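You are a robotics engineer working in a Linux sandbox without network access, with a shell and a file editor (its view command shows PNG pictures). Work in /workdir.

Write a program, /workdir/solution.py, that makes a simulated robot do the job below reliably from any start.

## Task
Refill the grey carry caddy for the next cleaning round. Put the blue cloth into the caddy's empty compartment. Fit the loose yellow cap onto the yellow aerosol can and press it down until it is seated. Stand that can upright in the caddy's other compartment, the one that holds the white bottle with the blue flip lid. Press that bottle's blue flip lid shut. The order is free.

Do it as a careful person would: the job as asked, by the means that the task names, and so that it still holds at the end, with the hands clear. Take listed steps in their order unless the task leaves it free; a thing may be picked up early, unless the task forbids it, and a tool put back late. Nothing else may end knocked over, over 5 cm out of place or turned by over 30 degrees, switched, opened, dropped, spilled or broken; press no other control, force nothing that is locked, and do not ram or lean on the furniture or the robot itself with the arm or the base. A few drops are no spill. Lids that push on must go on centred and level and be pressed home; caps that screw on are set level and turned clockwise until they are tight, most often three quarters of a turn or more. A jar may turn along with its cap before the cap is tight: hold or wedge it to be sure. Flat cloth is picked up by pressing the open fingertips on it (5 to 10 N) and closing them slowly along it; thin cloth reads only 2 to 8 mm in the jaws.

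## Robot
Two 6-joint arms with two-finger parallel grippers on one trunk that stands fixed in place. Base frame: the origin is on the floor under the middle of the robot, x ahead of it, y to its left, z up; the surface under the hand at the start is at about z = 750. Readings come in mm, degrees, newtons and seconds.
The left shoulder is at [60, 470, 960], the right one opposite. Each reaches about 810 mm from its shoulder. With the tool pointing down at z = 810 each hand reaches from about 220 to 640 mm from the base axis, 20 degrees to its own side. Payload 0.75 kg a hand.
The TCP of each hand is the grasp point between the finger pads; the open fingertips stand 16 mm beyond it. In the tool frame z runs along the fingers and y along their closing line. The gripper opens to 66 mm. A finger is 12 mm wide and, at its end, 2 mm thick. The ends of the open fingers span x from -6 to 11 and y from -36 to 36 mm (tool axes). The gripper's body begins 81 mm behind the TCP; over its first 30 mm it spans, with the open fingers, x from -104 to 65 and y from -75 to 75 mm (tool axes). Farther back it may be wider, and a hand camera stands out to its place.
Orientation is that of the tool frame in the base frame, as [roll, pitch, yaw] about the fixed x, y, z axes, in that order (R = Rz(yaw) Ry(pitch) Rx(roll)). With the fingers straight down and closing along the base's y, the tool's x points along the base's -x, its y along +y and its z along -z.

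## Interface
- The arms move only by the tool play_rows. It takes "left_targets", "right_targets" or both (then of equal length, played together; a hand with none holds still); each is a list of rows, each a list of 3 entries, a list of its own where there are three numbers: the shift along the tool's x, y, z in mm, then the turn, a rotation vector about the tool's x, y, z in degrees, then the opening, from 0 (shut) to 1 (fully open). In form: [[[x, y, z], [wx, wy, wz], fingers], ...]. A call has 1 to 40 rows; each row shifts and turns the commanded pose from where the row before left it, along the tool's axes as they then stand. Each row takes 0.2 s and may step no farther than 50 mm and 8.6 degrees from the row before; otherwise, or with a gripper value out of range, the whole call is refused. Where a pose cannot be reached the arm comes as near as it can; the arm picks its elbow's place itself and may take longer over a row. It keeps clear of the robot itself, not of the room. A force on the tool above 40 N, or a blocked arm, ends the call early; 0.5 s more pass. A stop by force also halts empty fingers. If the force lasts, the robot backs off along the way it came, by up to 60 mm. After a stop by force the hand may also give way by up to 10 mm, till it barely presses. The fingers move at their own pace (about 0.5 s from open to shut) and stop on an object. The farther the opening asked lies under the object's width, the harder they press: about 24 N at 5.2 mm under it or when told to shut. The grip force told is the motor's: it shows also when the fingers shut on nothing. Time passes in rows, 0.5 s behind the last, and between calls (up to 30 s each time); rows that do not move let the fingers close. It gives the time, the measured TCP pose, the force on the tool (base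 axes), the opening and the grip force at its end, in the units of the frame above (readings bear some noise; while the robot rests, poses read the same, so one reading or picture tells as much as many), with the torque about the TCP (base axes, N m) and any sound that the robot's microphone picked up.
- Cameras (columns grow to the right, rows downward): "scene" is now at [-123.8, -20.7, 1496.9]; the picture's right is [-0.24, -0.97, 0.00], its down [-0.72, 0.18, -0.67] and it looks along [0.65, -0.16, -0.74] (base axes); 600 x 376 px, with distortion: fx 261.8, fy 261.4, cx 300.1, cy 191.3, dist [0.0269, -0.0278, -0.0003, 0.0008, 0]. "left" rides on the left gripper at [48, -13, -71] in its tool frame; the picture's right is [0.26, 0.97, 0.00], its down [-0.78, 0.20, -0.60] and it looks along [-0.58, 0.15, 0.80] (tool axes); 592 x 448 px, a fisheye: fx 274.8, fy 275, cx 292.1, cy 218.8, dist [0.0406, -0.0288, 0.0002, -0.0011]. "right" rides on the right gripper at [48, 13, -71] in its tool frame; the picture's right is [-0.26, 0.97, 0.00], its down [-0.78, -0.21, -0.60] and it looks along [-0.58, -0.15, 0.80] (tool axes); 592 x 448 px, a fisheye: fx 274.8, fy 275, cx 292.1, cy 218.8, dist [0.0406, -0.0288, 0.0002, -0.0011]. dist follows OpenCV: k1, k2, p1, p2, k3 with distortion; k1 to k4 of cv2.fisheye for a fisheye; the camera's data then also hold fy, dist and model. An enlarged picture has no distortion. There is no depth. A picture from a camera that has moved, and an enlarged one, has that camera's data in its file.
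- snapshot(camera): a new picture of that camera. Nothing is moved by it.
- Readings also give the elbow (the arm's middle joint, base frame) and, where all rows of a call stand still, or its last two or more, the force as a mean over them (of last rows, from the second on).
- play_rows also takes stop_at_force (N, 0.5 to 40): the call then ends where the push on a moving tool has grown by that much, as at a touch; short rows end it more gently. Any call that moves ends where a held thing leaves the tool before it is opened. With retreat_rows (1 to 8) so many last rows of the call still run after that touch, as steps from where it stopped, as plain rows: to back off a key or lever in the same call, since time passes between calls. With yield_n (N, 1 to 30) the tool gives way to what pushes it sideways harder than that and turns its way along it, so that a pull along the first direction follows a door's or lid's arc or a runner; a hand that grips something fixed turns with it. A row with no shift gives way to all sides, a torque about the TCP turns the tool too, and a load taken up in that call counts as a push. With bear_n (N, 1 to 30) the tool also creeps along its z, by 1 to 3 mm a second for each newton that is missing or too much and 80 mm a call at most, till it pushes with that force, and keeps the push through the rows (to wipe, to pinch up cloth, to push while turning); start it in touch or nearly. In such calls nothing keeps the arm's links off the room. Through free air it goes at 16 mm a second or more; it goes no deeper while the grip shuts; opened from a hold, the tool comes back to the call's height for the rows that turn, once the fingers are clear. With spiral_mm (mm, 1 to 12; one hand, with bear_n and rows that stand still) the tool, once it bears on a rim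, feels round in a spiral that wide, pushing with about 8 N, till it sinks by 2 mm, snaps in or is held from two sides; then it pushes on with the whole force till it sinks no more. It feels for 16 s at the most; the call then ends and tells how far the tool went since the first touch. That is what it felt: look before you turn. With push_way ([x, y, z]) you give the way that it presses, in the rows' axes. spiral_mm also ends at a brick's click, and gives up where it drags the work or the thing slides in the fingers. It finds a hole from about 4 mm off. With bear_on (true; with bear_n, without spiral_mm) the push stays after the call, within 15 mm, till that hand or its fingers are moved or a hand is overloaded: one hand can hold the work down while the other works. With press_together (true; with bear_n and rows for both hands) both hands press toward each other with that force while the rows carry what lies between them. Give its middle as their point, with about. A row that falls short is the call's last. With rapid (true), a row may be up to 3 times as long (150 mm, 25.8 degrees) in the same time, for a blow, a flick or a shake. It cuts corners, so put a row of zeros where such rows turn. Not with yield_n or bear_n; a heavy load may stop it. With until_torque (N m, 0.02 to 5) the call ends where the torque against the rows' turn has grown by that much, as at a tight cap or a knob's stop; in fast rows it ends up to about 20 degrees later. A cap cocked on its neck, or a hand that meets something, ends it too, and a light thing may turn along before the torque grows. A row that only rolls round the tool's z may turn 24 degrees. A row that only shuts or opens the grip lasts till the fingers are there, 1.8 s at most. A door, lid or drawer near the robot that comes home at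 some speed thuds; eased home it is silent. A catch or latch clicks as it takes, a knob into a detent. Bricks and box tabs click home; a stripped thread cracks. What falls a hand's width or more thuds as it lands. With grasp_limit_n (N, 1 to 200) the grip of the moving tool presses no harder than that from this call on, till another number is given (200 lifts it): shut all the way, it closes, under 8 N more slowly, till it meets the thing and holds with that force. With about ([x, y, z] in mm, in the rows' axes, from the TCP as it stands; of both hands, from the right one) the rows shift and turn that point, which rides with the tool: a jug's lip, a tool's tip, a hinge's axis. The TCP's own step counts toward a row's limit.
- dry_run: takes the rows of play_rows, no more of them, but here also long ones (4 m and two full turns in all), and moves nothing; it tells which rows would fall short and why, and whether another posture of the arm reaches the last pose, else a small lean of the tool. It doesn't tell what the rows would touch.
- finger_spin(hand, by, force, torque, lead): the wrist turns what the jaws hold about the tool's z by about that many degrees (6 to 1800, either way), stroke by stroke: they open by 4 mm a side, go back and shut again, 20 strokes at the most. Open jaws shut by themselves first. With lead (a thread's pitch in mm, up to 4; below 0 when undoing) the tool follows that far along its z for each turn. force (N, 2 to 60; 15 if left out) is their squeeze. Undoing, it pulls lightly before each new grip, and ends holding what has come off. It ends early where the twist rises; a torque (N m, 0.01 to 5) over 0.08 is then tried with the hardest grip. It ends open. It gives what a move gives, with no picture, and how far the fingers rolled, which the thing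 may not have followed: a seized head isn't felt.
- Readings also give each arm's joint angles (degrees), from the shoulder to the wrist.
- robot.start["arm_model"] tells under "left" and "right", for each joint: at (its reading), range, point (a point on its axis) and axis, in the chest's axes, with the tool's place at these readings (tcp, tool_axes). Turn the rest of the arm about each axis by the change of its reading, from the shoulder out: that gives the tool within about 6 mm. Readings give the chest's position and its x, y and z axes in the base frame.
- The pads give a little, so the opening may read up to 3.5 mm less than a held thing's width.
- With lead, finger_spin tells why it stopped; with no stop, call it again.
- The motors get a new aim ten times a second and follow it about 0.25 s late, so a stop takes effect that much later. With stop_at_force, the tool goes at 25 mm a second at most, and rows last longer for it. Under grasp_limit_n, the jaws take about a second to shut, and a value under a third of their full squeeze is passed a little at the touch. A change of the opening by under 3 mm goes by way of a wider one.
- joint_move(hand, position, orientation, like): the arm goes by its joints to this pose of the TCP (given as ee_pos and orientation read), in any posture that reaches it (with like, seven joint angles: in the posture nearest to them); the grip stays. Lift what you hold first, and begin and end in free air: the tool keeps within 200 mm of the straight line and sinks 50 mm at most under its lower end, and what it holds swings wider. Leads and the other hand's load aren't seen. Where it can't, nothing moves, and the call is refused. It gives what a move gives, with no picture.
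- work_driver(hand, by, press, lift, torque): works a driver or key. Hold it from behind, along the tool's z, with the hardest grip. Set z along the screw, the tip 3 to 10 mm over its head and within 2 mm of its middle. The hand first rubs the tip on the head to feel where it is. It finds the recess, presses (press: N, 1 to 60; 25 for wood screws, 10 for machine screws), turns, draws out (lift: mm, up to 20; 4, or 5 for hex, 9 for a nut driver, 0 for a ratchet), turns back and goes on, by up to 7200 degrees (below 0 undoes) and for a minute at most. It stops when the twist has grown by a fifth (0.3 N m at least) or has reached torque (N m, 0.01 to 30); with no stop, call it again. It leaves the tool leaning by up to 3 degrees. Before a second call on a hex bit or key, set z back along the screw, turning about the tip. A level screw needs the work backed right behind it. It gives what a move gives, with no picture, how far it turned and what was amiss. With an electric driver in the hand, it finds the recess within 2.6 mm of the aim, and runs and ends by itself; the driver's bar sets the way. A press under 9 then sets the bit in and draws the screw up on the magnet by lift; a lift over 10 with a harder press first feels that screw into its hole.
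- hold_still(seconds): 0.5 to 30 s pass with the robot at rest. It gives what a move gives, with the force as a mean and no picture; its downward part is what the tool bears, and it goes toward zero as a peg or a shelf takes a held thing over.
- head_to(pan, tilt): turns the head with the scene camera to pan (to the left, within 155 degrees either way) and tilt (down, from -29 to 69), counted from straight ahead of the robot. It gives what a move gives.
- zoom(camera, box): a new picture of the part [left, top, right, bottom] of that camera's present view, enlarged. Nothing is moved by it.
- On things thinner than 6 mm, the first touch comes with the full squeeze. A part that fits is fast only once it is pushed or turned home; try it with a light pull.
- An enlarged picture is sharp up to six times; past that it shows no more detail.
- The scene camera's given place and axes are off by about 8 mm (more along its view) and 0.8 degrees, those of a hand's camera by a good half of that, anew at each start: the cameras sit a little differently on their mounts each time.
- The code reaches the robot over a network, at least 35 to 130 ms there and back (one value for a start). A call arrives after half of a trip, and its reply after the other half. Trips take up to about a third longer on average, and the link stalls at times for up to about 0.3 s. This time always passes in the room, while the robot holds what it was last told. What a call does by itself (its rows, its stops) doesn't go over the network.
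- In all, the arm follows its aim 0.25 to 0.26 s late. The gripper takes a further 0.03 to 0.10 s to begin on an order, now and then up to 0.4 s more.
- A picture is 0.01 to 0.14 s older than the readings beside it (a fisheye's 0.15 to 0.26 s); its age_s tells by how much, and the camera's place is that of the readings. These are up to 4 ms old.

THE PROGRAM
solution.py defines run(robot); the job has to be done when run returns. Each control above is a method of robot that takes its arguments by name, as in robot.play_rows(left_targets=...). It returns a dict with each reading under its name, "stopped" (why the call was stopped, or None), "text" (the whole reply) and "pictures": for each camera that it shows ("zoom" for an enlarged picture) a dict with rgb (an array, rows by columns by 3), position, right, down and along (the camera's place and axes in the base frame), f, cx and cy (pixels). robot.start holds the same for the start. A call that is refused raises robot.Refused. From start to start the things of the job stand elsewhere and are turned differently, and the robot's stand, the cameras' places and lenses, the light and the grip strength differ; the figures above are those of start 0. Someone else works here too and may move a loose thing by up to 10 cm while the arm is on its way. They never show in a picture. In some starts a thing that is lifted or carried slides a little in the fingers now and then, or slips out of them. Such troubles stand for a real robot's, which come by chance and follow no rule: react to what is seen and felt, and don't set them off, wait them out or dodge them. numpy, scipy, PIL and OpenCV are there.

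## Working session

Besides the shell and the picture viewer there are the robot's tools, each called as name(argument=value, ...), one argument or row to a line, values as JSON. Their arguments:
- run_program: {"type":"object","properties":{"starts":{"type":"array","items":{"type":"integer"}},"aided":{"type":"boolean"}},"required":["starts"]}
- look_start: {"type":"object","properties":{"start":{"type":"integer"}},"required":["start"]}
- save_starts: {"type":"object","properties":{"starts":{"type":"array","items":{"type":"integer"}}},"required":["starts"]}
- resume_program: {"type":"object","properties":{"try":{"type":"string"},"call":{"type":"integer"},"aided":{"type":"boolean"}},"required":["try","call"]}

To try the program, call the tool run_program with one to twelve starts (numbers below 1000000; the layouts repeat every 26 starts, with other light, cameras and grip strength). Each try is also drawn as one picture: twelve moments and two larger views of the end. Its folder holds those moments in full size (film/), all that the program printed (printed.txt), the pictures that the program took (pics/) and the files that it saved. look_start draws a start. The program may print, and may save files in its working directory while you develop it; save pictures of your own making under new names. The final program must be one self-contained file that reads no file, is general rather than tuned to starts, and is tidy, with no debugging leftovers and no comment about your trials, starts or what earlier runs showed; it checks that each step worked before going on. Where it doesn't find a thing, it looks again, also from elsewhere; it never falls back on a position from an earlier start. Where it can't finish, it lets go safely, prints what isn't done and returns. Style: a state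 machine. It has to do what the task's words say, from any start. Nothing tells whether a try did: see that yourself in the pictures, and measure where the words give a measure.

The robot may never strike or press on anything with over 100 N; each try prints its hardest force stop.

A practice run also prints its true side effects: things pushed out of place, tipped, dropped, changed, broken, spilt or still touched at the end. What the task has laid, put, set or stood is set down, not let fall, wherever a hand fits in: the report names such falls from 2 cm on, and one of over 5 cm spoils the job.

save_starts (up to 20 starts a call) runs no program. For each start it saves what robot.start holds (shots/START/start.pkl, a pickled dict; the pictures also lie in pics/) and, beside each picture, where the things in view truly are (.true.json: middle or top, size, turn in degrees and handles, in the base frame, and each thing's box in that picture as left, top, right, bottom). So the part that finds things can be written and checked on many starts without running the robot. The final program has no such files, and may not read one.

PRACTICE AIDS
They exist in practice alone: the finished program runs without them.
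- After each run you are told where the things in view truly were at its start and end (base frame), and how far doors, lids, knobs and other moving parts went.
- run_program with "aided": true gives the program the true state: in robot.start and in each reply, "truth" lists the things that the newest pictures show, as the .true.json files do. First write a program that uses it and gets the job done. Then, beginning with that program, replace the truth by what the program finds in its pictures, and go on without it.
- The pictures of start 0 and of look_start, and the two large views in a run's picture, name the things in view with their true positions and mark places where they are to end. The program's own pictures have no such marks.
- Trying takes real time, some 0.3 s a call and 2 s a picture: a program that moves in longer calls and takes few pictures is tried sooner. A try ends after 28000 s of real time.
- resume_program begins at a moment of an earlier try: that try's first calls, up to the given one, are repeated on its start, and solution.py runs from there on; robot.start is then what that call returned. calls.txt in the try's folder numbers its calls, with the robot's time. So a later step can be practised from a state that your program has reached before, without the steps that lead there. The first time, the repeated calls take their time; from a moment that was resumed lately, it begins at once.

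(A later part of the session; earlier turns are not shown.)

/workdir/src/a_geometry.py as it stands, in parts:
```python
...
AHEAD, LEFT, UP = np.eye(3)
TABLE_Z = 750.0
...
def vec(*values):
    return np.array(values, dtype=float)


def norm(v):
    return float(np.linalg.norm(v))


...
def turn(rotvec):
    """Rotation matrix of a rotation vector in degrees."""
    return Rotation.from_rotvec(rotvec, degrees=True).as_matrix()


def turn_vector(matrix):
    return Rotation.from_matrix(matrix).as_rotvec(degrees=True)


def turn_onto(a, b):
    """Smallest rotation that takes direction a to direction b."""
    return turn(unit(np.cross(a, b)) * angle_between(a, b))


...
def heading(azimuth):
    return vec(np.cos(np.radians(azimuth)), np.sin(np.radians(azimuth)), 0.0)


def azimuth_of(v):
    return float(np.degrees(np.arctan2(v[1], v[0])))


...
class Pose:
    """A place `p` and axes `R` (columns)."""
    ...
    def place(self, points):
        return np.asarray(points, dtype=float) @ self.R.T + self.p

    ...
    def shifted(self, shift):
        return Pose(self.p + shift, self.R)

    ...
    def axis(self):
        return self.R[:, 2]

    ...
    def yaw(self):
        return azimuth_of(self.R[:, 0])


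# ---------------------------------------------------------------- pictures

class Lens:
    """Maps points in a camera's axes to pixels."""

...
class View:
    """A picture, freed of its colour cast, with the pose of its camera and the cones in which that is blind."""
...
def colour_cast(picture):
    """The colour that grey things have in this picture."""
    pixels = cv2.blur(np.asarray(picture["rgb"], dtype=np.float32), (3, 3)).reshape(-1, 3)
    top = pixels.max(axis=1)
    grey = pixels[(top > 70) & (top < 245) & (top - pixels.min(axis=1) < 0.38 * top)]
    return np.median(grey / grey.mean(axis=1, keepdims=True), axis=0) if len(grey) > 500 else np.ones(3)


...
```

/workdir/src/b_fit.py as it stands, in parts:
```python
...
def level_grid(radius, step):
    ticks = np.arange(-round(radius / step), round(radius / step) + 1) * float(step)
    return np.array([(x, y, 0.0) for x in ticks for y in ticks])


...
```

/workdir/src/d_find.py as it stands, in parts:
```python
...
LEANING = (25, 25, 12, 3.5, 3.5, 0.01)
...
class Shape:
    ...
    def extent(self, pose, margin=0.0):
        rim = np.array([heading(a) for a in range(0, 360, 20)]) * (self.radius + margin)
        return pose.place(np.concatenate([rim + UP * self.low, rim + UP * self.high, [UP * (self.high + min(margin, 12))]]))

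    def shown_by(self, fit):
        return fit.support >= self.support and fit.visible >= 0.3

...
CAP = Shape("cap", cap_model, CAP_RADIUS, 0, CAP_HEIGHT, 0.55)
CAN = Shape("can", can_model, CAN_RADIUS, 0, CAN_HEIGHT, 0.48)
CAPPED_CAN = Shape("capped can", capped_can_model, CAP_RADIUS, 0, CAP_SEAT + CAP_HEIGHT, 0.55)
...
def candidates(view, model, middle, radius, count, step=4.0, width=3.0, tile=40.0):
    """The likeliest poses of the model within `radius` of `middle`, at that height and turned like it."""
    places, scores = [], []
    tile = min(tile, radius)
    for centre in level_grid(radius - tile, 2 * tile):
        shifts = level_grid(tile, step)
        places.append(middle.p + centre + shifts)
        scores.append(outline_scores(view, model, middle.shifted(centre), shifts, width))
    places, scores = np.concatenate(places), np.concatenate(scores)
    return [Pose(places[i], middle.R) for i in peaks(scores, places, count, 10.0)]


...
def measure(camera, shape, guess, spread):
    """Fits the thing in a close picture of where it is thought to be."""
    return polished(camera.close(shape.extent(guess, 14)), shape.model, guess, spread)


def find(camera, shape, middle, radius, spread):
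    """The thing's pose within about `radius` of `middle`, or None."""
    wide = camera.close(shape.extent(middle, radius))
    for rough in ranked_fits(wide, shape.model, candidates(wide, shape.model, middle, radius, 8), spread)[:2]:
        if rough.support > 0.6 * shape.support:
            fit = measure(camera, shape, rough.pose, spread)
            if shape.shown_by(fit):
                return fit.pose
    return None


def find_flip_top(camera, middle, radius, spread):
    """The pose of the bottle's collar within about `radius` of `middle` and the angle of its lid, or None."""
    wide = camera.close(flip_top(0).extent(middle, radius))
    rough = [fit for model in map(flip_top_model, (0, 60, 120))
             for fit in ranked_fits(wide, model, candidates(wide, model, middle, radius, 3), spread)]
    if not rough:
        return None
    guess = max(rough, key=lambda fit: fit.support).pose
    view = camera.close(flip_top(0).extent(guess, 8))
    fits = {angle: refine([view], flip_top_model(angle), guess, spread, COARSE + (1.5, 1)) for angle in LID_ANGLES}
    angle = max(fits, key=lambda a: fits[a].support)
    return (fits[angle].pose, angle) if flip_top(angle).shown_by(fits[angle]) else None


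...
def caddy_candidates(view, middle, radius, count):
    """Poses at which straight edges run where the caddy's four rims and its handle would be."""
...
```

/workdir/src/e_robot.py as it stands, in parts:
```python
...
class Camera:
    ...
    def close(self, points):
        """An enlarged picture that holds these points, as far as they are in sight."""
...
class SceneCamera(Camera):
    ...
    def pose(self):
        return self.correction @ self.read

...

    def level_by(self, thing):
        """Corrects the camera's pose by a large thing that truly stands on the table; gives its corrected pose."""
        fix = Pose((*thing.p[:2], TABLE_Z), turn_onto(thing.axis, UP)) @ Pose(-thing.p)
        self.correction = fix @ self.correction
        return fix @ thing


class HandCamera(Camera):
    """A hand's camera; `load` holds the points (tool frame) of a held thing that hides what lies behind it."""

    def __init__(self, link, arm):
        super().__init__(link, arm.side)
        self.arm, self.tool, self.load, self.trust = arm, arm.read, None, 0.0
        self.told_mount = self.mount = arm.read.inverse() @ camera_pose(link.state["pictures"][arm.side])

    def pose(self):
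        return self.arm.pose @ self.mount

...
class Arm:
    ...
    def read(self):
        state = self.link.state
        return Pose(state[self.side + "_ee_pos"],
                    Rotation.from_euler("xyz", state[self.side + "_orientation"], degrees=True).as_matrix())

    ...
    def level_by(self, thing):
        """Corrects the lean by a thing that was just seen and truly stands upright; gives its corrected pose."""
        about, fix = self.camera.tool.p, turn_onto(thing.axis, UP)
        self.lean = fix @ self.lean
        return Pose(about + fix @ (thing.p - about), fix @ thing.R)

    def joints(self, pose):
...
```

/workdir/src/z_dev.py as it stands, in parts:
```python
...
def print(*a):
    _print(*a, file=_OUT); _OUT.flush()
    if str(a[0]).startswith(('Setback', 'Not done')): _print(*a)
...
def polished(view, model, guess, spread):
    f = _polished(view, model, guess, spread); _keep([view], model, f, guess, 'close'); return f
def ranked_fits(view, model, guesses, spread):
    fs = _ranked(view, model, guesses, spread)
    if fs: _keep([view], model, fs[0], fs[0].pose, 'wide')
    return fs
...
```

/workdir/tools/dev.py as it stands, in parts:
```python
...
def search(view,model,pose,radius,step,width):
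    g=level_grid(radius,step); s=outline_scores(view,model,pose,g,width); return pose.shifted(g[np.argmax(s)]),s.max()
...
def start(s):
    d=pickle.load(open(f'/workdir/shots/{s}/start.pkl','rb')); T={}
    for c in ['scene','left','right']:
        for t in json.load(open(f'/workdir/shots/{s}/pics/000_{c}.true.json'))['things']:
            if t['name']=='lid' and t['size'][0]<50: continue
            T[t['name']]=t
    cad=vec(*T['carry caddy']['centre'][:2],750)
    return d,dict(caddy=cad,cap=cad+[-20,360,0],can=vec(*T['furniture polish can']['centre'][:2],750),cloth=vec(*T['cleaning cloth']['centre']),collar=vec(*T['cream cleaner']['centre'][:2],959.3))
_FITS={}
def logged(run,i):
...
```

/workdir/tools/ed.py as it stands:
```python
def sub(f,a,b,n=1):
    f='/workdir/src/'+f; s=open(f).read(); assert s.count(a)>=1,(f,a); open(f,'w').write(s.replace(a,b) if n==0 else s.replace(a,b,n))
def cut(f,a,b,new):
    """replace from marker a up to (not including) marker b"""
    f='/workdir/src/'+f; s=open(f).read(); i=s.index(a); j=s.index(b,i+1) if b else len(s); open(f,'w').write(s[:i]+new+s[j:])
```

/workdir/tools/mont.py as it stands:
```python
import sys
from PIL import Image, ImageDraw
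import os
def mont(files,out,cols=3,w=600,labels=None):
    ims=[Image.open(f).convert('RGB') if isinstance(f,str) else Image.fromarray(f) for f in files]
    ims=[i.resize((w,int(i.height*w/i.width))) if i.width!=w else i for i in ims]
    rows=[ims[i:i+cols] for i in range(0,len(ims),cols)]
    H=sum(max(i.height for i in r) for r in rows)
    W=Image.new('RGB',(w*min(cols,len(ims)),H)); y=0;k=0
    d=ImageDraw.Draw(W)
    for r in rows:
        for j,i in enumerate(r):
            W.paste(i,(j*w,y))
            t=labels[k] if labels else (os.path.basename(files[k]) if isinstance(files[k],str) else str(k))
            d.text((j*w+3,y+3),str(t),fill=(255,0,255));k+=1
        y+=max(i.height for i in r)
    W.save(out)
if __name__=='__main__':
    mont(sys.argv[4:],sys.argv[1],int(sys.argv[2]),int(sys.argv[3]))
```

```bash
cd /workdir && awk '/== pick_can/{f=1} f' runs/021_start46/log.txt | cut -c1-200 | sed -n 1,60p; cat tools/fits.py
```

```text
== pick_can 132s
      plan_can tilt 35 merit -102.2 (-70, (66, 118))
      plan_can tilt 42 merit 7.0 (-80, (66, 118))
      plan_can tilt 49 merit 14.6 (-90, (66, 118))
      plan_can tilt 56 merit 20.5 (-95, (66, 118))
      plan_can tilt 63 merit 24.7 (-100, (66, 118))
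      plan_can tilt 70 merit 27.7 (-100, (66, 118))
   chose [-100   70] merit 112.8
   #104 140s l23 [268.3, 237.2, 1009.5] [-169   68   90] F [4 2 5] g 66.1  
      fit48 calib fingers [ 2.   0.8 -2.2] tilt [0.  0.1 0.1] sup 0.82 vis 0.96 moved [-1.   0.8  1.8]
      fit49 wide capped_can [254.   75.5 758.6] tilt [-9.1 -0.9 -0. ] sup 0.45 vis 1.00 moved [0. 0. 0.]
      fit50 close capped_can [254.8  85.9 760. ] tilt [-8.1 -0.7  0. ] sup 0.49 vis 0.70 moved [ 0.8 10.4  1.4]
      fit51 close capped_can [254.8  90.  759. ] tilt [-6.7 -0.7  0.1] sup 0.49 vis 0.71 moved [-0.4 -7.2  4.9]
Setback in pick_can: the capped can is not where it was seen.
== recover 140s
   #110 143s l1 [268.2, 236.9, 1008.6] [-169   68   91] F [3 2 3] g 66.1  
== survey 143s
   #111 148s l23 [279.6, 496.9, 1129.5] [179  -3 179] F [ 1 -1 -9] g 66.1  
      fit52 close caddy [440.2 -81.1 750.1] tilt [0.  0.  0.1] sup 0.82 vis 1.00 moved [ 0.1 -0.   0.1]
== check_lid 148s
      fit53 wide flip_top [ 499.4 -191.8  960. ] tilt [-0.1 -0.1  0.1] sup 0.93 vis 1.00 moved [0. 0. 0.]
      fit54 wide flip_top [ 511.3 -195.6  959.1] tilt [-0.  -0.   0.1] sup 0.35 vis 1.00 moved [0. 0. 0.]
      fit55 wide flip_top [ 511.4 -195.6  959.1] tilt [-0.  -0.   0.1] sup 0.36 vis 1.00 moved [0. 0. 0.]
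   -> None {'caddy': array([440.2, -81.1, 750. ]), 'top': array([ 497. , -191.1,  961.9]), 'can': array([247.3, 126.2, 750. ]), 'cap': array([422.7, 279.7, 750. ])} 0
== check_cloth 148s
      cloth in 695 out 0  
   -> None {'caddy': array([440.2, -81.1, 750. ]), 'top': array([ 497. , -191.1,  961.9]), 'can': array([247.3, 126.2, 750. ]), 'cap': array([422.7, 279.7, 750. ])} 0
== check_can 148s
      fit56 wide capped_can [247.3 126.2 749.8] tilt [ 0.  -0.3  0. ] sup 0.74 vis 1.00 moved [0. 0. 0.]
      fit57 close capped_can [247.4 126.3 749.6] tilt [-0.  -0.2  0. ] sup 0.76 vis 1.00 moved [ 0.1  0.1 -0.1]
      fit58 close seated_cap [247.3 126.6 749.2] tilt [ 0.1 -0.1  0. ] sup 0.81 vis 1.00 moved [-0.2  0.4 -0.4]
   -> pick_can {'caddy': array([440.2, -81.1, 750. ]), 'top': array([ 497. , -191.1,  961.9]), 'can': array([247.4, 126.3, 750. ]), 'cap': array([422.7, 279.7, 750. ])} 0
== pick_can 148s
      plan_can tilt 35 merit -102.2 (-70, (66, 118))
      plan_can tilt 42 merit 7.0 (-80, (66, 118))
      plan_can tilt 49 merit 14.6 (-90, (66, 118))
      plan_can tilt 56 merit 20.5 (-95, (66, 118))
      plan_can tilt 63 merit 24.7 (-100, (66, 118))
      plan_can tilt 70 merit 27.7 (-100, (66, 118))
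   chose [-100   70] merit 112.8
   #119 156s l22 [270.0, 239.0, 1013.1] [-170   68   89] F [3 2 7] g 66.1  
      fit59 wide capped_can [254.6  66.1 764. ] tilt [-5.8 -0.9 -0. ] sup 0.50 vis 1.00 moved [0. 0. 0.]
      fit60 close capped_can [254.5  93.5 775.2] tilt [-5.2 -0.7  0. ] sup 0.90 vis 0.61 moved [-0.1 27.4 11.2]
   #122 159s l5 [272.1, 224.7, 954.2] [-173   74   87] F [4 1 6] g 66.1  
      fit61 wide capped_can [259.9 115.8 764.6] tilt [ 0.4 -0.4  0. ] sup 0.88 vis 0.79 moved [0. 0. 0.]
      fit62 close capped_can [260.  115.  764.9] tilt [ 0.  -0.4  0. ] sup 0.83 vis 0.77 moved [ 0.1 -0.8  0.3]
   #125 161s l5 [270.2, 179.9, 939.2] [-173   74   87] F [-10   6   4] g 66.1  
      fit63 wide capped_can [258.6 114.5 764.4] tilt [-0.1  0.1  0. ] sup 0.83 vis 0.75 moved [0. 0. 0.]
      fit64 close capped_can [258.5 115.1 764.6] tilt [-0.1  0.1  0. ] sup 0.69 vis 0.75 moved [-0.1  0.6  0.2]
   #128 165s l9 [262.0, 118.0, 916.3] [-176   74   84] F [-2  4  5] g 66.1  
   #129 166s l2 [260.2, 118.9, 916.9] [-174   74   86] F [ 9 -7 -9] g 66.1  
      fit65 close capped_can [258.8 115.4 763.9] tilt [-0.1 -0.   0. ] sup 0.59 vis 0.72 moved [-0.   0.1 -0.6]
   #131 167s l2 [260.1, 119.5, 917.7] [-174   74   86] F [ 8 -6 -3] g 56.3  
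   #132 168s l1 [260.0, 119.6, 917.7] [-174   74   86] F [ 8 -5 -3] g 56.0  
   #133 171s l10 [256.9, 120.4, 1052.8] [-172   73   87] F [ -2  -1 -13] g 56.0  
== stand_can 171s
      fit66 close caddy [440.2 -81.1 750.1] tilt [0. 0. 0.] sup 0.79 vis 1.00 moved [-0.   0.1  0.1]
      plan_can tilt 70 merit 30.9 (-100, (66, 118))
   #135 175s l16 [506.9, 152.2, 1045.3] [-172   73   87] F [-22   5  -4] g 56.0  
      fit67 wide capped_can [494.6 148.9 886.4] tilt [-0.9 -1.3 -0.4] sup 0.83 vis 1.00 moved [0. 0. 0.]
import sys,pickle,glob,cv2,numpy as np
sys.path.insert(0,'/workdir/tools')
from mont import mont
d=sorted(glob.glob('/workdir/runs/%s*'%sys.argv[1]))[-1]; L=pickle.load(open(d+'/fits.pkl','rb')); ims=[];lab=[]
for i in map(int,sys.argv[2:]):
    f=L[i]
    for v in f['views'][-1:]:
        im=np.ascontiguousarray(np.clip(v['view']['rgb']*1.3,0,255).astype(np.uint8))
        for (u,w),ok,k in zip(v['uv'],v['ok'],v['seen']):
            if abs(u)<5000 and abs(w)<5000: cv2.circle(im,(int(u*16),int(w*16)),26,(0,255,0) if ok and k else (255,0,0) if k else (0,100,255),-1,cv2.LINE_AA,4)
        ims.append(im); lab.append('%d %s %.2f'%(i,f['name'],f['support']))
mont(ims,'/workdir/view/a.png',4,400,lab)
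```

```bash
cd /workdir && cat > tools/leans.py <<'E'
import sys,glob,re
for d in sorted(sum([glob.glob('/workdir/runs/%s*'%a) for a in sys.argv[1:]],[])):
    st='';out=[];done=set()
    for l in open(d+'/log.txt'):
        if l.startswith('=='): st=l.split()[1]; done.discard(st)
        m=re.search(r'fit\d+ close (\w+) \[(.*?)\] tilt \[(.*?)\] sup ([\d.]+)',l)
        if m and st in('shut_lid','pick_cap','pick_can') and st not in done:
            done.add(st); p=m[2].split(); t=m[3].split(); out.append('%s z%4.0f t(%5s %5s) s%s'%(st,float(p[2]),t[0],t[1],m[4]))
    print(d.split('/')[-1][:12].ljust(12),' | '.join(out[:4]))
E
python3 tools/leans.py 014 015 021; awk '/== stand_can/{f=1} f' runs/021_start43/log.txt | cut -c1-170 | sed -n 1,30p; ls shots | wc -l
```

```text
014_start0   shut_lid z 958 t(  2.2  -1.2) s0.91 | pick_cap z 751 t(  1.4  -3.3) s0.75 | pick_can z 740 t(  1.4   0.8) s0.97
014_start14  shut_lid z 950 t( -0.4   1.4) s0.87 | pick_cap z 751 t(  1.2  -2.5) s0.78 | pick_can z 745 t(  0.3    1.) s0.88
014_start2   shut_lid z 955 t(  0.1   0.2) s0.91 | pick_cap z 751 t(   0.  -1.1) s0.77 | pick_can z 746 t(  -0.  -0.7) s0.88 | pick_can z 740 t(  3.3  -0.6) s0.95
014_start22  shut_lid z 955 t(  1.5  -0.3) s0.87 | pick_cap z 753 t(  1.6   -4.) s0.82 | pick_can z 743 t(  1.4  -0.9) s0.89 | pick_can z 743 t(  1.4    1.) s0.92
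015_start1   shut_lid z 959 t( -2.3  -1.6) s0.90 | pick_cap z 752 t( -1.9   0.1) s0.75 | pick_can z 758 t( -1.3   0.2) s0.91
015_start10  shut_lid z 958 t(  0.8  -1.1) s0.91 | pick_cap z 761 t( -8.3  -0.4) s0.82 | pick_can z 761 t(  2.3  -7.7) s0.94
015_start12  shut_lid z 958 t( -0.5  -0.8) s0.85 | pick_cap z 745 t(  0.9   -1.) s0.82 | pick_can z 740 t(   2.   2.7) s0.97
015_start15  shut_lid z 954 t( -4.1  -1.8) s0.89 | pick_cap z 750 t(  1.6   1.2) s0.82 | pick_can z 762 t( -3.6   3.8) s0.92
015_start18  shut_lid z 954 t( -0.4   1.1) s0.91 | pick_cap z 753 t( -1.7  -0.7) s0.75 | pick_can z 759 t( -0.7  -4.9) s0.91
015_start3   shut_lid z 956 t( -0.5   0.4) s0.89 | pick_cap z 752 t(  0.2  -2.4) s0.81 | pick_can z 745 t(  2.3   4.4) s0.91
015_start5   shut_lid z 955 t(  0.6  -0.1) s0.80 | pick_cap z 752 t(  2.4   1.5) s0.78 | pick_can z 754 t( -1.6   1.4) s0.89
015_start8   shut_lid z 960 t(  0.7  -2.2) s0.90 | shut_lid z 956 t( -0.8   0.4) s0.71 | pick_cap z 743 t(  0.3   1.3) s0.84 | pick_can z 762 t( -2.4   2.8) s0.94
021_start40  shut_lid z 968 t(  3.2   1.8) s0.89 | pick_cap z 750 t(  0.9   -2.) s0.75 | pick_can z 745 t(  -0.   1.1) s0.89
021_start41  shut_lid z 946 t(  -2.  -1.8) s0.84 | pick_cap z 750 t(  1.9   1.2) s0.75 | pick_can z 762 t( -3.4   3.5) s0.96
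021_start42  shut_lid z 945 t( -2.9  -0.2) s0.90 | pick_cap z 753 t( -3.2   2.1) s0.74 | pick_can z 756 t( -0.4  -0.2) s0.93
021_start43  shut_lid z 968 t(  3.6  -0.1) s0.91 | pick_cap z 751 t(  1.6  -4.7) s0.64 | pick_can z 748 t(   1.  -1.5) s0.86
021_start44  shut_lid z 968 t(  2.7   1.5) s0.86 | pick_cap z 753 t( -2.1  -0.6) s0.81 | pick_can z 758 t( -0.8  -4.4) s0.96
021_start45  shut_lid z 954 t(  0.2   2.6) s0.83 | pick_cap z 752 t(  2.5  -1.9) s0.70 | pick_can z 751 t(   0.   1.3) s0.83 | pick_can z 749 t( -1.6   0.3) s0.89
021_start46  shut_lid z 944 t( -2.3  -1.7) s0.88 | pick_cap z 751 t( -1.2   3.3) s0.85 | pick_can z 760 t( -8.1  -0.7) s0.49 | pick_can z 775 t( -5.2  -0.7) s0.90
021_start47  shut_lid z 958 t(  1.1  -2.1) s0.91 | pick_cap z 753 t( -3.6   0.9) s0.84 | pick_can z 762 t( -0.6  -1.5) s0.96
== stand_can 162s
      fit56 close caddy [389.8 -85.5 750. ] tilt [ 0.   0.  -0.2] sup 0.78 vis 1.00 moved [-0. -0.  0.]
      plan_can tilt 56 merit 35.5 (-100, (66, 118))
   #125 167s l17 [455.4, 142.3, 1041.3] [178  56  78] F [-18   7  -7] g 56.4  
      fit57 wide capped_can [469.2 150.9 895. ] tilt [ 3.2 -6.9 -0.4] sup 0.82 vis 1.00 moved [0. 0. 0.]
      fit58 close capped_can [469.3 150.6 895.3] tilt [ 3.2 -7.  -0.4] sup 0.73 vis 1.00 moved [ 0.  -0.3  0.3]
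   #128 168s l4 [460.6, 143.5, 1037.5] [-170   60   84] F [-17   5  -5] g 56.4  
      fit59 close caddy [389.8 -85.6 750. ] tilt [ 0.   0.  -0.2] sup 0.79 vis 1.00 moved [ 0.1 -0.   0. ]
   #130 172s l10 [460.3, 42.0, 1037.8] [-170   60   85] F [-20  15  -6] g 56.4  
      fit60 wide seated_cap [455.   43.3 889.4] tilt [-0.2  0.2 -4.1] sup 0.68 vis 1.00 moved [0. 0. 0.]
      fit61 close seated_cap [456.2  43.3 888.5] tilt [-0.2  0.2 -4.1] sup 0.66 vis 1.00 moved [ 1.2  0.  -0.9]
   #133 174s l8 [459.1, 29.6, 968.5] [-170   60   85] F [-4  3  2] g 56.4  
   #134 176s l8 [459.7, 29.7, 919.4] [-170   60   84] F [ 3 -2  3] g 56.4  
   #135 177s l2 [460.1, 30.0, 914.4] [-170   60   84] F [ 3 -2  3] g 56.4  
   #136 178s l2 [459.8, 30.3, 912.0] [-170   60   84] F [ 3 -2  2] g 56.4  
   #137 179s l2 [459.8, 30.6, 909.0] [-170   60   84] F [ 1 -1  2] g 56.4  
   #138 180s l2 [460.5, 30.6, 908.9] [-170   60   84] F [ 5 -2  5] g 56.4  
   #139 181s l2 [460.6, 30.4, 908.9] [-170   60   85] F [ 2 -1  4] g 56.1  
   #140 182s l2 [460.6, 29.8, 908.6] [-170   60   85] F [-13   7   6] g 56.1  
   #141 183s l2 [460.7, 29.7, 908.5] [-170   61   85] F [0 0 6] g 56.1  
   #142 184s l2 [460.7, 29.6, 908.7] [-170   61   85] F [-1  0  3] g 56.1  
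   #143 185s l1 [460.8, 29.6, 908.7] [-170   61   85] F [-1  0  3] g 56.1  
   #144 186s l3 [460.8, 29.5, 908.3] [-169   61   86] F [-6  4  2] g 65.7  
== survey 186s
   #145 188s l7 [480.8, 86.6, 937.9] [-167   61   87] F [ 21 -11  -5] g 65.7  
   #146 190s l5 [481.3, 88.1, 1015.8] [-168   61   87] F [-2 -1 -8] g 65.7  
   #147 195s l21 [277.0, 501.2, 1131.1] [-178    3  179] F [9 0 6] g 65.7  
      fit62 close caddy [390.  -85.7 749.9] tilt [ 0.   0.  -0.3] sup 0.74 vis 1.00 moved [ 0.2 -0.1 -0.1]
== check_lid 195s
      fit63 wide flip_top [ 448.7 -196.8  959.5] tilt [-0.1 -0.1 -0.3] sup 0.91 vis 1.00 moved [0. 0. 0.]
40
```

```bash
cd /workdir && grep -h -A6 "== stand_can" runs/021_*/log.txt runs/015_*/log.txt | grep "close capped"; python3 tools/fits.py 021_start43 57 58 60 61
```

```text
      fit59 close capped_can [443.2 180.6 895.4] tilt [-0.6  0.7 -4.6] sup 0.75 vis 1.00 moved [ 0.4 -0.  -0.2]
      fit61 close capped_can [523.7 183.4 891.4] tilt [-2.6 -0.2 -0. ] sup 0.77 vis 1.00 moved [ 0.2 -0.  -0.3]
      fit57 close capped_can [448.7 126.5 880.1] tilt [1.1 0.5 5.3] sup 0.75 vis 1.00 moved [ 1.1  0.2 -1.1]
      fit58 close capped_can [469.3 150.6 895.3] tilt [ 3.2 -7.  -0.4] sup 0.73 vis 1.00 moved [ 0.  -0.3  0.3]
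      fit57 close capped_can [467.3 186.9 886.9] tilt [  2.    0.  -24.8] sup 0.69 vis 1.00 moved [ 0.7  0.2 -0.7]
      fit68 close capped_can [495.4 149.1 885.7] tilt [-0.9 -1.2 -0.4] sup 0.75 vis 1.00 moved [ 0.8  0.2 -0.7]
      fit57 close capped_can [421.6 127.  879.3] tilt [  1.1   0.  -25.3] sup 0.71 vis 1.00 moved [ 1.   0.1 -1.2]
```

View /workdir/view/a.png

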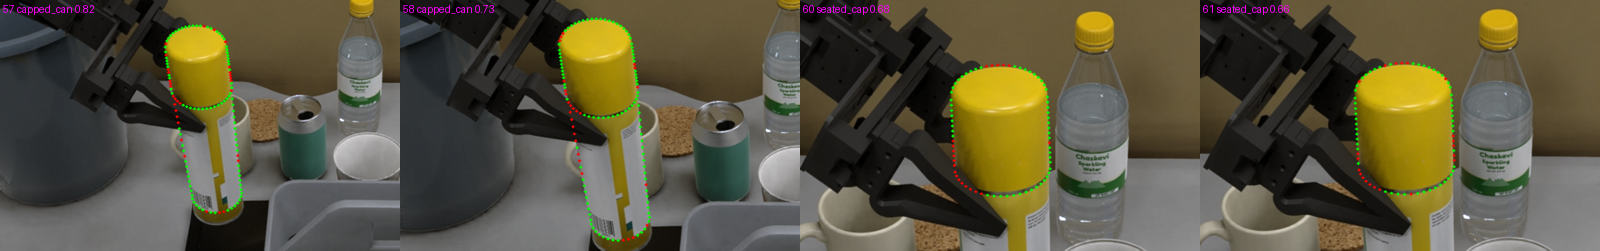

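```bash
cd /workdir && cat > tools/t14.py <<'E'
exec(open('/workdir/tools/dev.py').read())
from multiprocessing import Pool
def one(s):
    d,T=start(s); p=d['pictures']['scene']; v=View(p,colour_cast(p))
    g=caddy_candidates(v,vec(400,-50,750),200,6); f=ranked_fits(v,caddy_model,g,(25,25,8,.7,.7,4))[0]
    f=polished(v,caddy_model,f.pose,(25,25,12,1,1,4))
    return s,f.pose.p,f.pose.R,T['caddy'],v.pose.p,v.pose.R,f.support
with Pool(8) as P: R=P.map(one,range(40))
pickle.dump(R,open('/workdir/view/cadfits.pkl','wb'))
for s,p,Rm,t,c,cR,sup in R: print(s,(p-t).round(0),turn_vector(Rm).round(1),'%.2f'%sup)
E
nproc; python3 tools/t14.py; grep -h "close caddy" -m1 runs/021*/log.txt runs/015*/log.txt runs/014*/log.txt runs/020*/log.txt| cut -c1-110; ls runs/*/log.txt | grep -E "021|015|014|020" | tr '\n' ' '
```

```text
2
0 [  2.  14. -11.] [0.2 0.  0.8] 0.72
1 [  6. -10.   5.] [ 0.  -0.4 -0.1] 0.71
2 [ 10.   5. -14.] [ 0.6 -0.3  0.4] 0.72
3 [-16. -13. -12.] [-0.1  0.9 -0.4] 0.68
4 [ 6.  3. -9.] [ 0.1  0.1 -0.2] 0.76
5 [ 4. 11.  6.] [ 0.6 -0.5 -0.3] 0.79
6 [  2. -12.  -7.] [-0.1  0.1  0.4] 0.78
7 [ 15.   3. -14.] [ 0.6 -0.2 -0.3] 0.75
8 [ 7. 16. 20.] [ 0.3 -0.4  0.1] 0.74
9 [12. 13.  5.] [ 0.7 -0.8 -0.5] 0.77
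10 [18. 10.  3.] [ 0.2 -0.7  0.5] 0.77
11 [ 2. 12.  0.] [ 0.2 -0.3  0.7] 0.73
12 [ 4.  3. -1.] [ 0.4 -0.4  0.4] 0.73
13 [ 6.  6. -2.] [ 0.6 -0.4 -0.1] 0.72
14 [-8.  7.  3.] [0.1 0.2 0.2] 0.74
15 [16.  5. -3.] [ 0.5 -0.1 -0.5] 0.71
16 [ 7. 11. -1.] [ 0.3 -0.1  0.8] 0.66
17 [-11.   5.   2.] [ 0.1  0.4 -0.3] 0.72
18 [ -4. -13.  -5.] [-0.   0.4 -0.3] 0.66
19 [7. 1. 9.] [ 0.3 -0.5 -0.1] 0.68
20 [ 3.  4. -2.] [ 0.2 -0.4 -0.3] 0.72
21 [-7.  9. 27.] [ 0.4 -0.6 -0.5] 0.79
22 [ 2.  2. -3.] [ 0.7 -0.  -0.5] 0.65
23 [11.  2. -3.] [ 0.  -0.3  0.3] 0.70
24 [ 9.  1. -2.] [ 0.1 -0.2  0.1] 0.77
25 [  6. -17.   2.] [-0.2 -0.1  0.1] 0.69
26 [24.  5. -3.] [ 0.5 -0.7  0.2] 0.69
27 [2. 6. 4.] [ 0.5 -0.3  0.9] 0.71
28 [-11.   5.  13.] [-0.1 -0.2  0.7] 0.79
29 [-0. -7. 21.] [ 0.2 -0.9 -0.5] 0.68
30 [-6.  2. -4.] [ 0.4  0.2 -0.9] 0.71
31 [ 5.  9. -8.] [ 0.8 -0.5  0.5] 0.75
32 [ 4. 12.  4.] [ 0.5 -0.4 -0.1] 0.73
33 [ 4.  6. -2.] [ 0.5 -0.4 -0. ] 0.67
34 [3. 7. 1.] [ 0.4 -0.4 -0.3] 0.75
35 [18. 10.  3.] [-0.1 -0.2  0.5] 0.81
36 [  4.   5. -13.] [-0.1  0.2  0.4] 0.74
37 [  8. -17.   0.] [-0.4 -0.2 -0.2] 0.70
38 [-0. -9. -6.] [-0.2  0.   0.1] 0.72
39 [ 13. -13. -20.] [-0.1  0.2  0.1] 0.71
      fit1 close caddy [383.5 -44.9 744.8] tilt [-0.1  0.2  0. ] sup 0.79 vis 1.00 moved [-2.  -0.7  0.6]
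      fit1 close caddy [445.9 -42.7 734.6] tilt [ 0.8  0.1 -0.5] sup 0.74 vis 1.00 moved [-0.1 -0.2 -1.2]
      fit1 close caddy [390.9 -95.7 755.3] tilt [-0.4 -0.8  0.3] sup 0.78 vis 1.00 moved [-0.9 -1.1  2. ]
      fit1 close caddy [389.8 -85.6 748. ] tilt [ 0.7 -0.1 -0.2] sup 0.80 vis 1.00 moved [-1.3  0.3  1.6]
      fit1 close caddy [396.4 -42.1 743.9] tilt [ 0.3 -0.   0.3] sup 0.81 vis 1.00 moved [-1.  -0.4  0.8]
      fit1 close caddy [ 465.4 -110.7  753.2] tilt [-0.2 -1.4 -0.3] sup 0.75 vis 1.00 moved [ 1.6 -1.3  0.8]
      fit1 close caddy [440.3 -81.2 751.8] tilt [ 0.6 -0.4  0.1] sup 0.83 vis 1.00 moved [-1.6  0.1  1.4]
      fit1 close caddy [373.1 -95.9 737.3] tilt [-0.2  0.8 -0.4] sup 0.82 vis 1.00 moved [-2.8 -1.   0.7]
      fit1 close caddy [ 395.1 -151.1  759.7] tilt [-0.3 -0.8 -0.2] sup 0.81 vis 1.00 moved [-1.7 -1.3  4.6]
      fit1 close caddy [ 448.5 -127.   756.5] tilt [ 0.4 -0.7  0.5] sup 0.77 vis 1.00 moved [-3.2  0.4  3.6]
      fit1 close caddy [ 393.7 -136.6  748.8] tilt [ 0.4 -0.5  0.4] sup 0.81 vis 1.00 moved [-0.7  0.1  0.8]
      fit1 close caddy [449.1 -30.9 745.8] tilt [ 1.   0.3 -0.1] sup 0.78 vis 1.00 moved [-3.   0.5  1.7]
      fit1 close caddy [386.  -56.1 748.7] tilt [-0.3 -0.1 -0.4] sup 0.73 vis 1.00 moved [-1.3 -1.6  1.1]
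      fit1 close caddy [ 422.7 -156.1  741.6] tilt [-0.5  0.8 -0.5] sup 0.75 vis 1.00 moved [-2.4 -2.2 -0.1]
      fit1 close caddy [390.9 -79.  756.2] tilt [ 1.  -0.5 -0.1] sup 0.85 vis 1.00 moved [-1.2  0.9  2. ]
      fit1 close caddy [427.3 -77.4 777.6] tilt [ 0.8 -0.  -0.1] sup 0.78 vis 1.00 moved [-13.8   4.4  12.8]
      fit1 close caddy [387.8 -77.8 743. ] tilt [ 0.4 -0.5  0.7] sup 0.84 vis 1.00 moved [-0.4 -0.   0.7]
      fit1 close caddy [379.2 -37.9 756.6] tilt [0.  0.1 0.2] sup 0.80 vis 1.00 moved [-2.5 -0.7  2.3]
      fit1 close caddy [ 447.4 -131.   735.4] tilt [ 0.8 -0.2  0.5] sup 0.74 vis 1.00 moved [0.1 0.7 0. ]
      fit1 close caddy [388.2 -40.9 750.8] tilt [ 0.8 -0.1 -0.3] sup 0.76 vis 1.00 moved [-1.9  0.2  1.4]
      fit1 close caddy [ 395.2 -151.   759.7] tilt [-0.3 -0.8 -0.2] sup 0.79 vis 1.00 moved [-1.7 -1.7  4.6]
      fit1 close caddy [ 448.5 -127.1  756.5] tilt [ 0.4 -0.7  0.5] sup 0.77 vis 1.00 moved [-2.2 -0.3  1.8]
      fit1 close caddy [449.1 -30.8 745.8] tilt [ 1.   0.3 -0.1] sup 0.78 vis 1.00 moved [-3.4  0.5  1.8]
      fit1 close caddy [390.8 -78.9 756.3] tilt [ 1.  -0.5 -0.1] sup 0.84 vis 1.00 moved [-1.3  0.9  1.7]
      fit1 close caddy [427.3 -77.4 777.6] tilt [ 0.8 -0.  -0.1] sup 0.78 vis 1.00 moved [-13.8   4.4  12.8]
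runs/014_start0/log.txt runs/014_start14/log.txt runs/014_start2/log.txt runs/014_start22/log.txt runs/015_start1/log.txt runs/015_start10/log.txt runs/015_start12/log.txt runs/015_start15/log.txt runs/015_start18/log.txt runs/015_start3/log.txt runs/015_start5/log.txt runs/015_start8/log.txt runs/020_start1/log.txt runs/020_start10/log.txt runs/020_start15/log.txt runs/020_start5/log.txt runs/020_start8/log.txt runs/021_start40/log.txt runs/021_start41/log.txt runs/021_start42/log.txt runs/021_start43/log.txt runs/021_start44/log.txt runs/021_start45/log.txt runs/021_start46/log.txt runs/021_start47/log.txt 
```

```bash
cd /workdir && cat > tools/t15.py <<'E'
exec(open('/workdir/tools/dev.py').read())
R=pickle.load(open('/workdir/view/cadfits.pkl','rb'))
for share in (0,0.5,0.8,1):
  for blend in (0,0.3,0.6,1):
    E=[]
    for s,p,Rm,t,c,cR,sup in R:
        q=c+turn(share*turn_vector(turn_onto(Rm[:,2],UP)))@(p-c)
        d=blend*cR[:,2]/cR[2,2]+(1-blend)*UP
        q=q+d*(750-q[2]); E.append((q-t)[:2])
    E=np.array(E); print(share,blend,E.mean(0),E.std(0),np.linalg.norm(E,axis=1).max().round(1))
E
python3 tools/t15.py
```

```text
0 0 [4.46 2.5 ] [8.17 8.93] 24.9
0 0.3 [4.39 2.48] [7.97 8.81] 24.2
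0 0.6 [4.33 2.46] [8.36 8.74] 25.0
0 1 [4.24 2.43] [9.66 8.73] 28.4
0.5 0 [3.15 0.88] [7.28 7.86] 19.5
0.5 0.3 [2.91 0.91] [6.49 7.77] 19.6
0.5 0.6 [2.68 0.94] [6.27 7.72] 19.9
0.5 1 [2.36 0.98] [6.93 7.73] 20.3
0.8 0 [ 2.36 -0.09] [7.06 7.4 ] 19.6
0.8 0.3 [ 2.02 -0.03] [6.02 7.31] 19.0
0.8 0.6 [1.68 0.03] [5.48 7.28] 19.1
0.8 1 [1.23 0.1 ] [5.74 7.3 ] 19.3
1 0 [ 1.84 -0.74] [7.06 7.17] 19.9
1 0.3 [ 1.43 -0.66] [5.94 7.1 ] 18.6
1 0.6 [ 1.02 -0.58] [5.24 7.07] 18.7
1 1 [ 0.48 -0.48] [5.29 7.1 ] 18.7
```

```bash
cd /workdir && python3 - <<'E'
import sys; sys.path.insert(0,'tools')
from ed import *
cut('e_robot.py','    def level_by(self, thing):\n        """Corrects the camera','class HandCamera','''    def level_by(self, thing):
        """Corrects the camera's pose by a large thing that truly stands on the table; gives its corrected pose."""
        eye = self.pose()
        fix = turned_about(eye.p, turn_onto(thing.axis, UP))
        fix = fix.shifted(eye.axis * (TABLE_Z - fix.place(thing.p)[2]) / eye.axis[2])
        self.correction = fix @ self.correction
        return fix @ thing


''')
sub('e_robot.py','''        about, fix = self.camera.tool.p, turn_onto(thing.axis, UP)
        self.lean = fix @ self.lean
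        return Pose(about + fix @ (thing.p - about), fix @ thing.R)
''','''        fix = turned_about(self.camera.tool.p, turn_onto(thing.axis, UP))
        self.lean = fix.R @ self.lean
        return fix @ thing
''')
sub('a_geometry.py','''        return azimuth_of(self.R[:, 0])
''','''        return azimuth_of(self.R[:, 0])


def turned_about(point, rotation):
    """The motion that turns everything about this point."""
    return Pose(point - rotation @ point, rotation)
''')
sub('d_find.py','''    for centre in level_grid(radius - tile, 2 * tile):
        shifts = level_grid(tile, step)
''','''    shifts = level_grid(tile, step) @ middle.R.T
    for centre in level_grid(radius - tile, 2 * tile) @ middle.R.T:
''')
cut('d_find.py','def find(camera','def find_flip_top','''def find(camera, shape, middle, radius, spread):
    """The thing's pose within about `radius` of `middle`, or None; a wide spread also tries the camera leaning."""
    wide = camera.close(shape.extent(middle, radius))
    guesses = candidates(wide, shape.model, middle, radius, 8)
    for azimuth in range(0, 360, 60) if spread is LEANING else ():
        guesses += candidates(wide, shape.model, turned_about(wide.pose.p, turn(heading(azimuth) * 6)) @ middle, radius, 2)
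    for rough in ranked_fits(wide, shape.model, guesses, spread)[:3]:
        if rough.support > 0.6 * shape.support:
            fit = measure(camera, shape, rough.pose, spread)
            if shape.shown_by(fit):
                return fit.pose
    return None


''')
E
cat > tools/t16.py <<'E'
exec(open('/workdir/tools/dev.py').read())
import re
for d in sorted(sum([glob.glob('/workdir/runs/%s*'%a) for a in sys.argv[1:]],[])):
    run=d.split('/')[-1]; st=''; done=set(); _FITS.clear(); _FITS[run]=pickle.load(open(d+'/fits.pkl','rb'))
    for l in open(d+'/log.txt'):
        if l.startswith('=='): st=l.split()[1]; done.discard(st)
        m=re.search(r'fit(\d+) wide (\w+)',l)
        if m and st in('pick_cap','pick_can','fit_cap') and st not in done:
            done.add(st); (v,),p0,p1=logged(run,int(m[1])); shape={'cap':CAP,'can':CAN,'capped_can':CAPPED_CAN}[m[2]]
            middle=Pose((*(p1.p[:2]+(15,-20)),750)); t=time.time()
            g=candidates(v,shape.model,middle,130,8); f0=ranked_fits(v,shape.model,g,LEANING)[0]
            for a in range(0,360,60): g+=candidates(v,shape.model,turned_about(v.pose.p,turn(heading(a)*6))@middle,130,2)
            F=ranked_fits(v,shape.model,g,LEANING)
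            print(run,st,'old %.2f'%f0.support,f0.pose.p.round(),'new %.2f'%F[0].support,F[0].pose.p.round(),turn_vector(F[0].pose.R).round(1),'next %.2f'%F[1].support,'%.1fs'%(time.time()-t))
E
python3 tools/t16.py 021 015_start1
```

```text
015_start1 pick_cap old 0.90 [365. 213. 751.] new 0.96 [365. 213. 750.] [-1.2  0.5 -0.1] next 0.95 1.5s
015_start1 fit_cap old 0.71 [333. 100. 746.] new 0.75 [333. 100. 746.] [0.1 1.  0. ] next 0.32 3.6s
015_start1 pick_can old 0.66 [343.  94. 752.] new 0.69 [347.  71. 757.] [-7.8 -1.2  0.3] next 0.66 2.0s
015_start10 pick_cap old 0.62 [414. 173. 749.] new 0.84 [414. 175. 758.] [-7.1 -1.5  0.3] next 0.53 1.2s
015_start10 fit_cap old 0.72 [314. 108. 757.] new 0.72 [314. 108. 757.] [-0.   2.9 -0. ] next 0.61 3.3s
015_start10 pick_can old 0.70 [404. 121. 756.] new 0.70 [404. 121. 756.] [-0.  -7.5  0. ] next 0.54 2.1s
015_start12 pick_cap old 0.81 [377. 226. 744.] new 0.86 [376. 226. 741.] [ 2.4 -1.8 -0.1] next 0.44 1.2s
015_start12 fit_cap old 0.69 [287. 220. 749.] new 0.76 [287. 220. 748.] [-2.2 -1.1  0.1] next 0.23 3.1s
015_start12 pick_can old 0.78 [262. 234. 741.] new 0.78 [262. 234. 741.] [ 0.4  3.1 -0. ] next 0.59 2.0s
015_start15 pick_cap old 0.86 [412. 331. 749.] new 0.90 [412. 331. 747.] [2.6 1.3 0.1] next 0.88 1.2s
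015_start15 fit_cap old 0.69 [229. 180. 743.] new 0.70 [228. 176. 744.] [ 0.4  1.5 -0. ] next 0.52 3.3s
015_start15 pick_can old 0.61 [204. 148. 757.] new 0.73 [204. 154. 763.] [-3.2  3.8 -0. ] next 0.61 2.0s
015_start18 pick_cap old 0.88 [367. 314. 752.] new 0.93 [368. 314. 750.] [-0.  -1.2  0.1] next 0.29 1.2s
015_start18 fit_cap old 0.59 [321. 244. 747.] new 0.63 [321. 244. 747.] [1.9 1.8 0. ] next 0.55 3.5s
015_start18 pick_can old 0.66 [356. 228. 759.] new 0.68 [356. 228. 759.] [-2.4 -5.2  0.2] next 0.56 2.1s
021_start40 pick_cap old 0.95 [378. 325. 749.] new 0.95 [378. 325. 749.] [ 1.  -2.2  0. ] next 0.27 1.2s
021_start40 fit_cap old 0.67 [261. 228. 744.] new 0.69 [261. 228. 743.] [ 0.3 -0.5  0. ] next 0.24 3.3s
021_start40 pick_can old 0.67 [249. 232. 746.] new 0.67 [249. 232. 746.] [-0.9  1.4  0. ] next 0.66 2.0s
021_start41 pick_cap old 0.84 [410. 331. 750.] new 0.84 [410. 331. 750.] [ 2.1  0.7 -0. ] next 0.77 1.2s
021_start41 fit_cap old 0.66 [229. 181. 743.] new 0.71 [229. 181. 744.] [1.6 0.8 0. ] next 0.38 3.4s
021_start41 pick_can old 0.73 [204. 156. 758.] new 0.82 [204. 151. 763.] [-5.8  3.8 -0.2] next 0.50 2.0s
021_start42 pick_cap old 0.82 [361. 258. 751.] new 0.93 [357. 254. 753.] [-8.3  6.4 -0.6] next 0.58 1.2s
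021_start42 fit_cap old 0.68 [244. 259. 745.] new 0.68 [244. 259. 745.] [ 1.1 -0.1  0. ] next 0.20 3.4s
021_start42 pick_can old 0.67 [253. 260. 757.] new 0.67 [253. 260. 757.] [-0.5 -0.3 -0. ] next 0.57 2.1s
021_start43 pick_cap old 0.70 [372. 258. 747.] new 0.84 [372. 258. 751.] [-0.9 -2.4 -0.1] next 0.81 1.2s
021_start43 fit_cap old 0.57 [246. 308. 748.] new 0.58 [245. 309. 748.] [-1.3  1.5 -0.1] next 0.13 3.5s
021_start43 pick_can old 0.62 [264. 323. 749.] new 0.62 [264. 323. 749.] [ 0.2 -1.7 -0. ] next 0.58 2.1s
021_start44 pick_cap old 0.86 [367. 313. 752.] new 0.92 [367. 312. 750.] [-1.3 -0.2 -0. ] next 0.41 1.3s
021_start44 fit_cap old 0.78 [321. 244. 747.] new 0.81 [321. 244. 747.] [1.8 1.6 0. ] next 0.52 3.4s
021_start44 pick_can old 0.83 [355. 229. 758.] new 0.83 [355. 229. 758.] [-2.4 -4.8  0. ] next 0.74 1.9s
021_start45 pick_cap old 0.90 [427. 275. 751.] new 0.90 [427. 275. 751.] [ 2.8 -2.1  0. ] next 0.51 1.2s
021_start45 fit_cap old 0.55 [264. 294. 748.] new 0.59 [264. 295. 748.] [0.5 1.1 0. ] next 0.55 3.2s
021_start45 pick_can old 0.62 [256. 298. 752.] new 0.65 [255. 298. 752.] [-0.4  2.7 -0.1] next 0.46 2.3s
021_start45 pick_can old 0.70 [261. 291. 751.] new 0.76 [261. 291. 750.] [-1.7  0.6  0.1] next 0.50 2.1s
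021_start45 pick_can old 0.63 [263. 305. 748.] new 0.63 [263. 305. 748.] [ 1.2  0.8 -0. ] next 0.51 2.0s
021_start45 pick_can old 0.71 [263. 293. 749.] new 0.72 [262. 292. 749.] [-1.6  0.9 -0.1] next 0.48 2.0s
021_start45 pick_can old 0.61 [263. 305. 748.] new 0.67 [264. 305. 748.] [ 1.1  0.6 -0. ] next 0.54 2.0s
021_start45 pick_can old 0.69 [263. 292. 750.] new 0.72 [263. 290. 750.] [-2.1  0.2  0.1] next 0.50 1.9s
021_start46 pick_cap old 0.86 [400. 271. 749.] new 0.89 [400. 271. 747.] [ 0.1  3.4 -0.1] next 0.78 1.1s
021_start46 fit_cap old 0.72 [237. 128. 747.] new 0.72 [238. 132. 746.] [ 2.4  1.5 -0.1] next 0.25 3.3s
021_start46 pick_can old 0.63 [254.  85. 767.] new 0.73 [254.  92. 775.] [-5.2 -1.  -0.1] next 0.48 1.9s
021_start46 pick_can old 0.50 [254.  75. 759.] new 0.80 [254.  91. 775.] [-5.3 -1.  -0.1] next 0.56 1.9s
021_start47 pick_cap old 0.97 [358. 253. 752.] new 0.97 [358. 253. 752.] [-3.2  0.3  0. ] next 0.49 1.1s
021_start47 fit_cap old 0.58 [336. 175. 749.] new 0.60 [334. 179. 748.] [ 1.2  2.1 -0. ] next 0.54 3.0s
021_start47 pick_can old 0.71 [365. 175. 763.] new 0.71 [365. 175. 763.] [-2.5 -2.2 -0. ] next 0.60 1.9s
```

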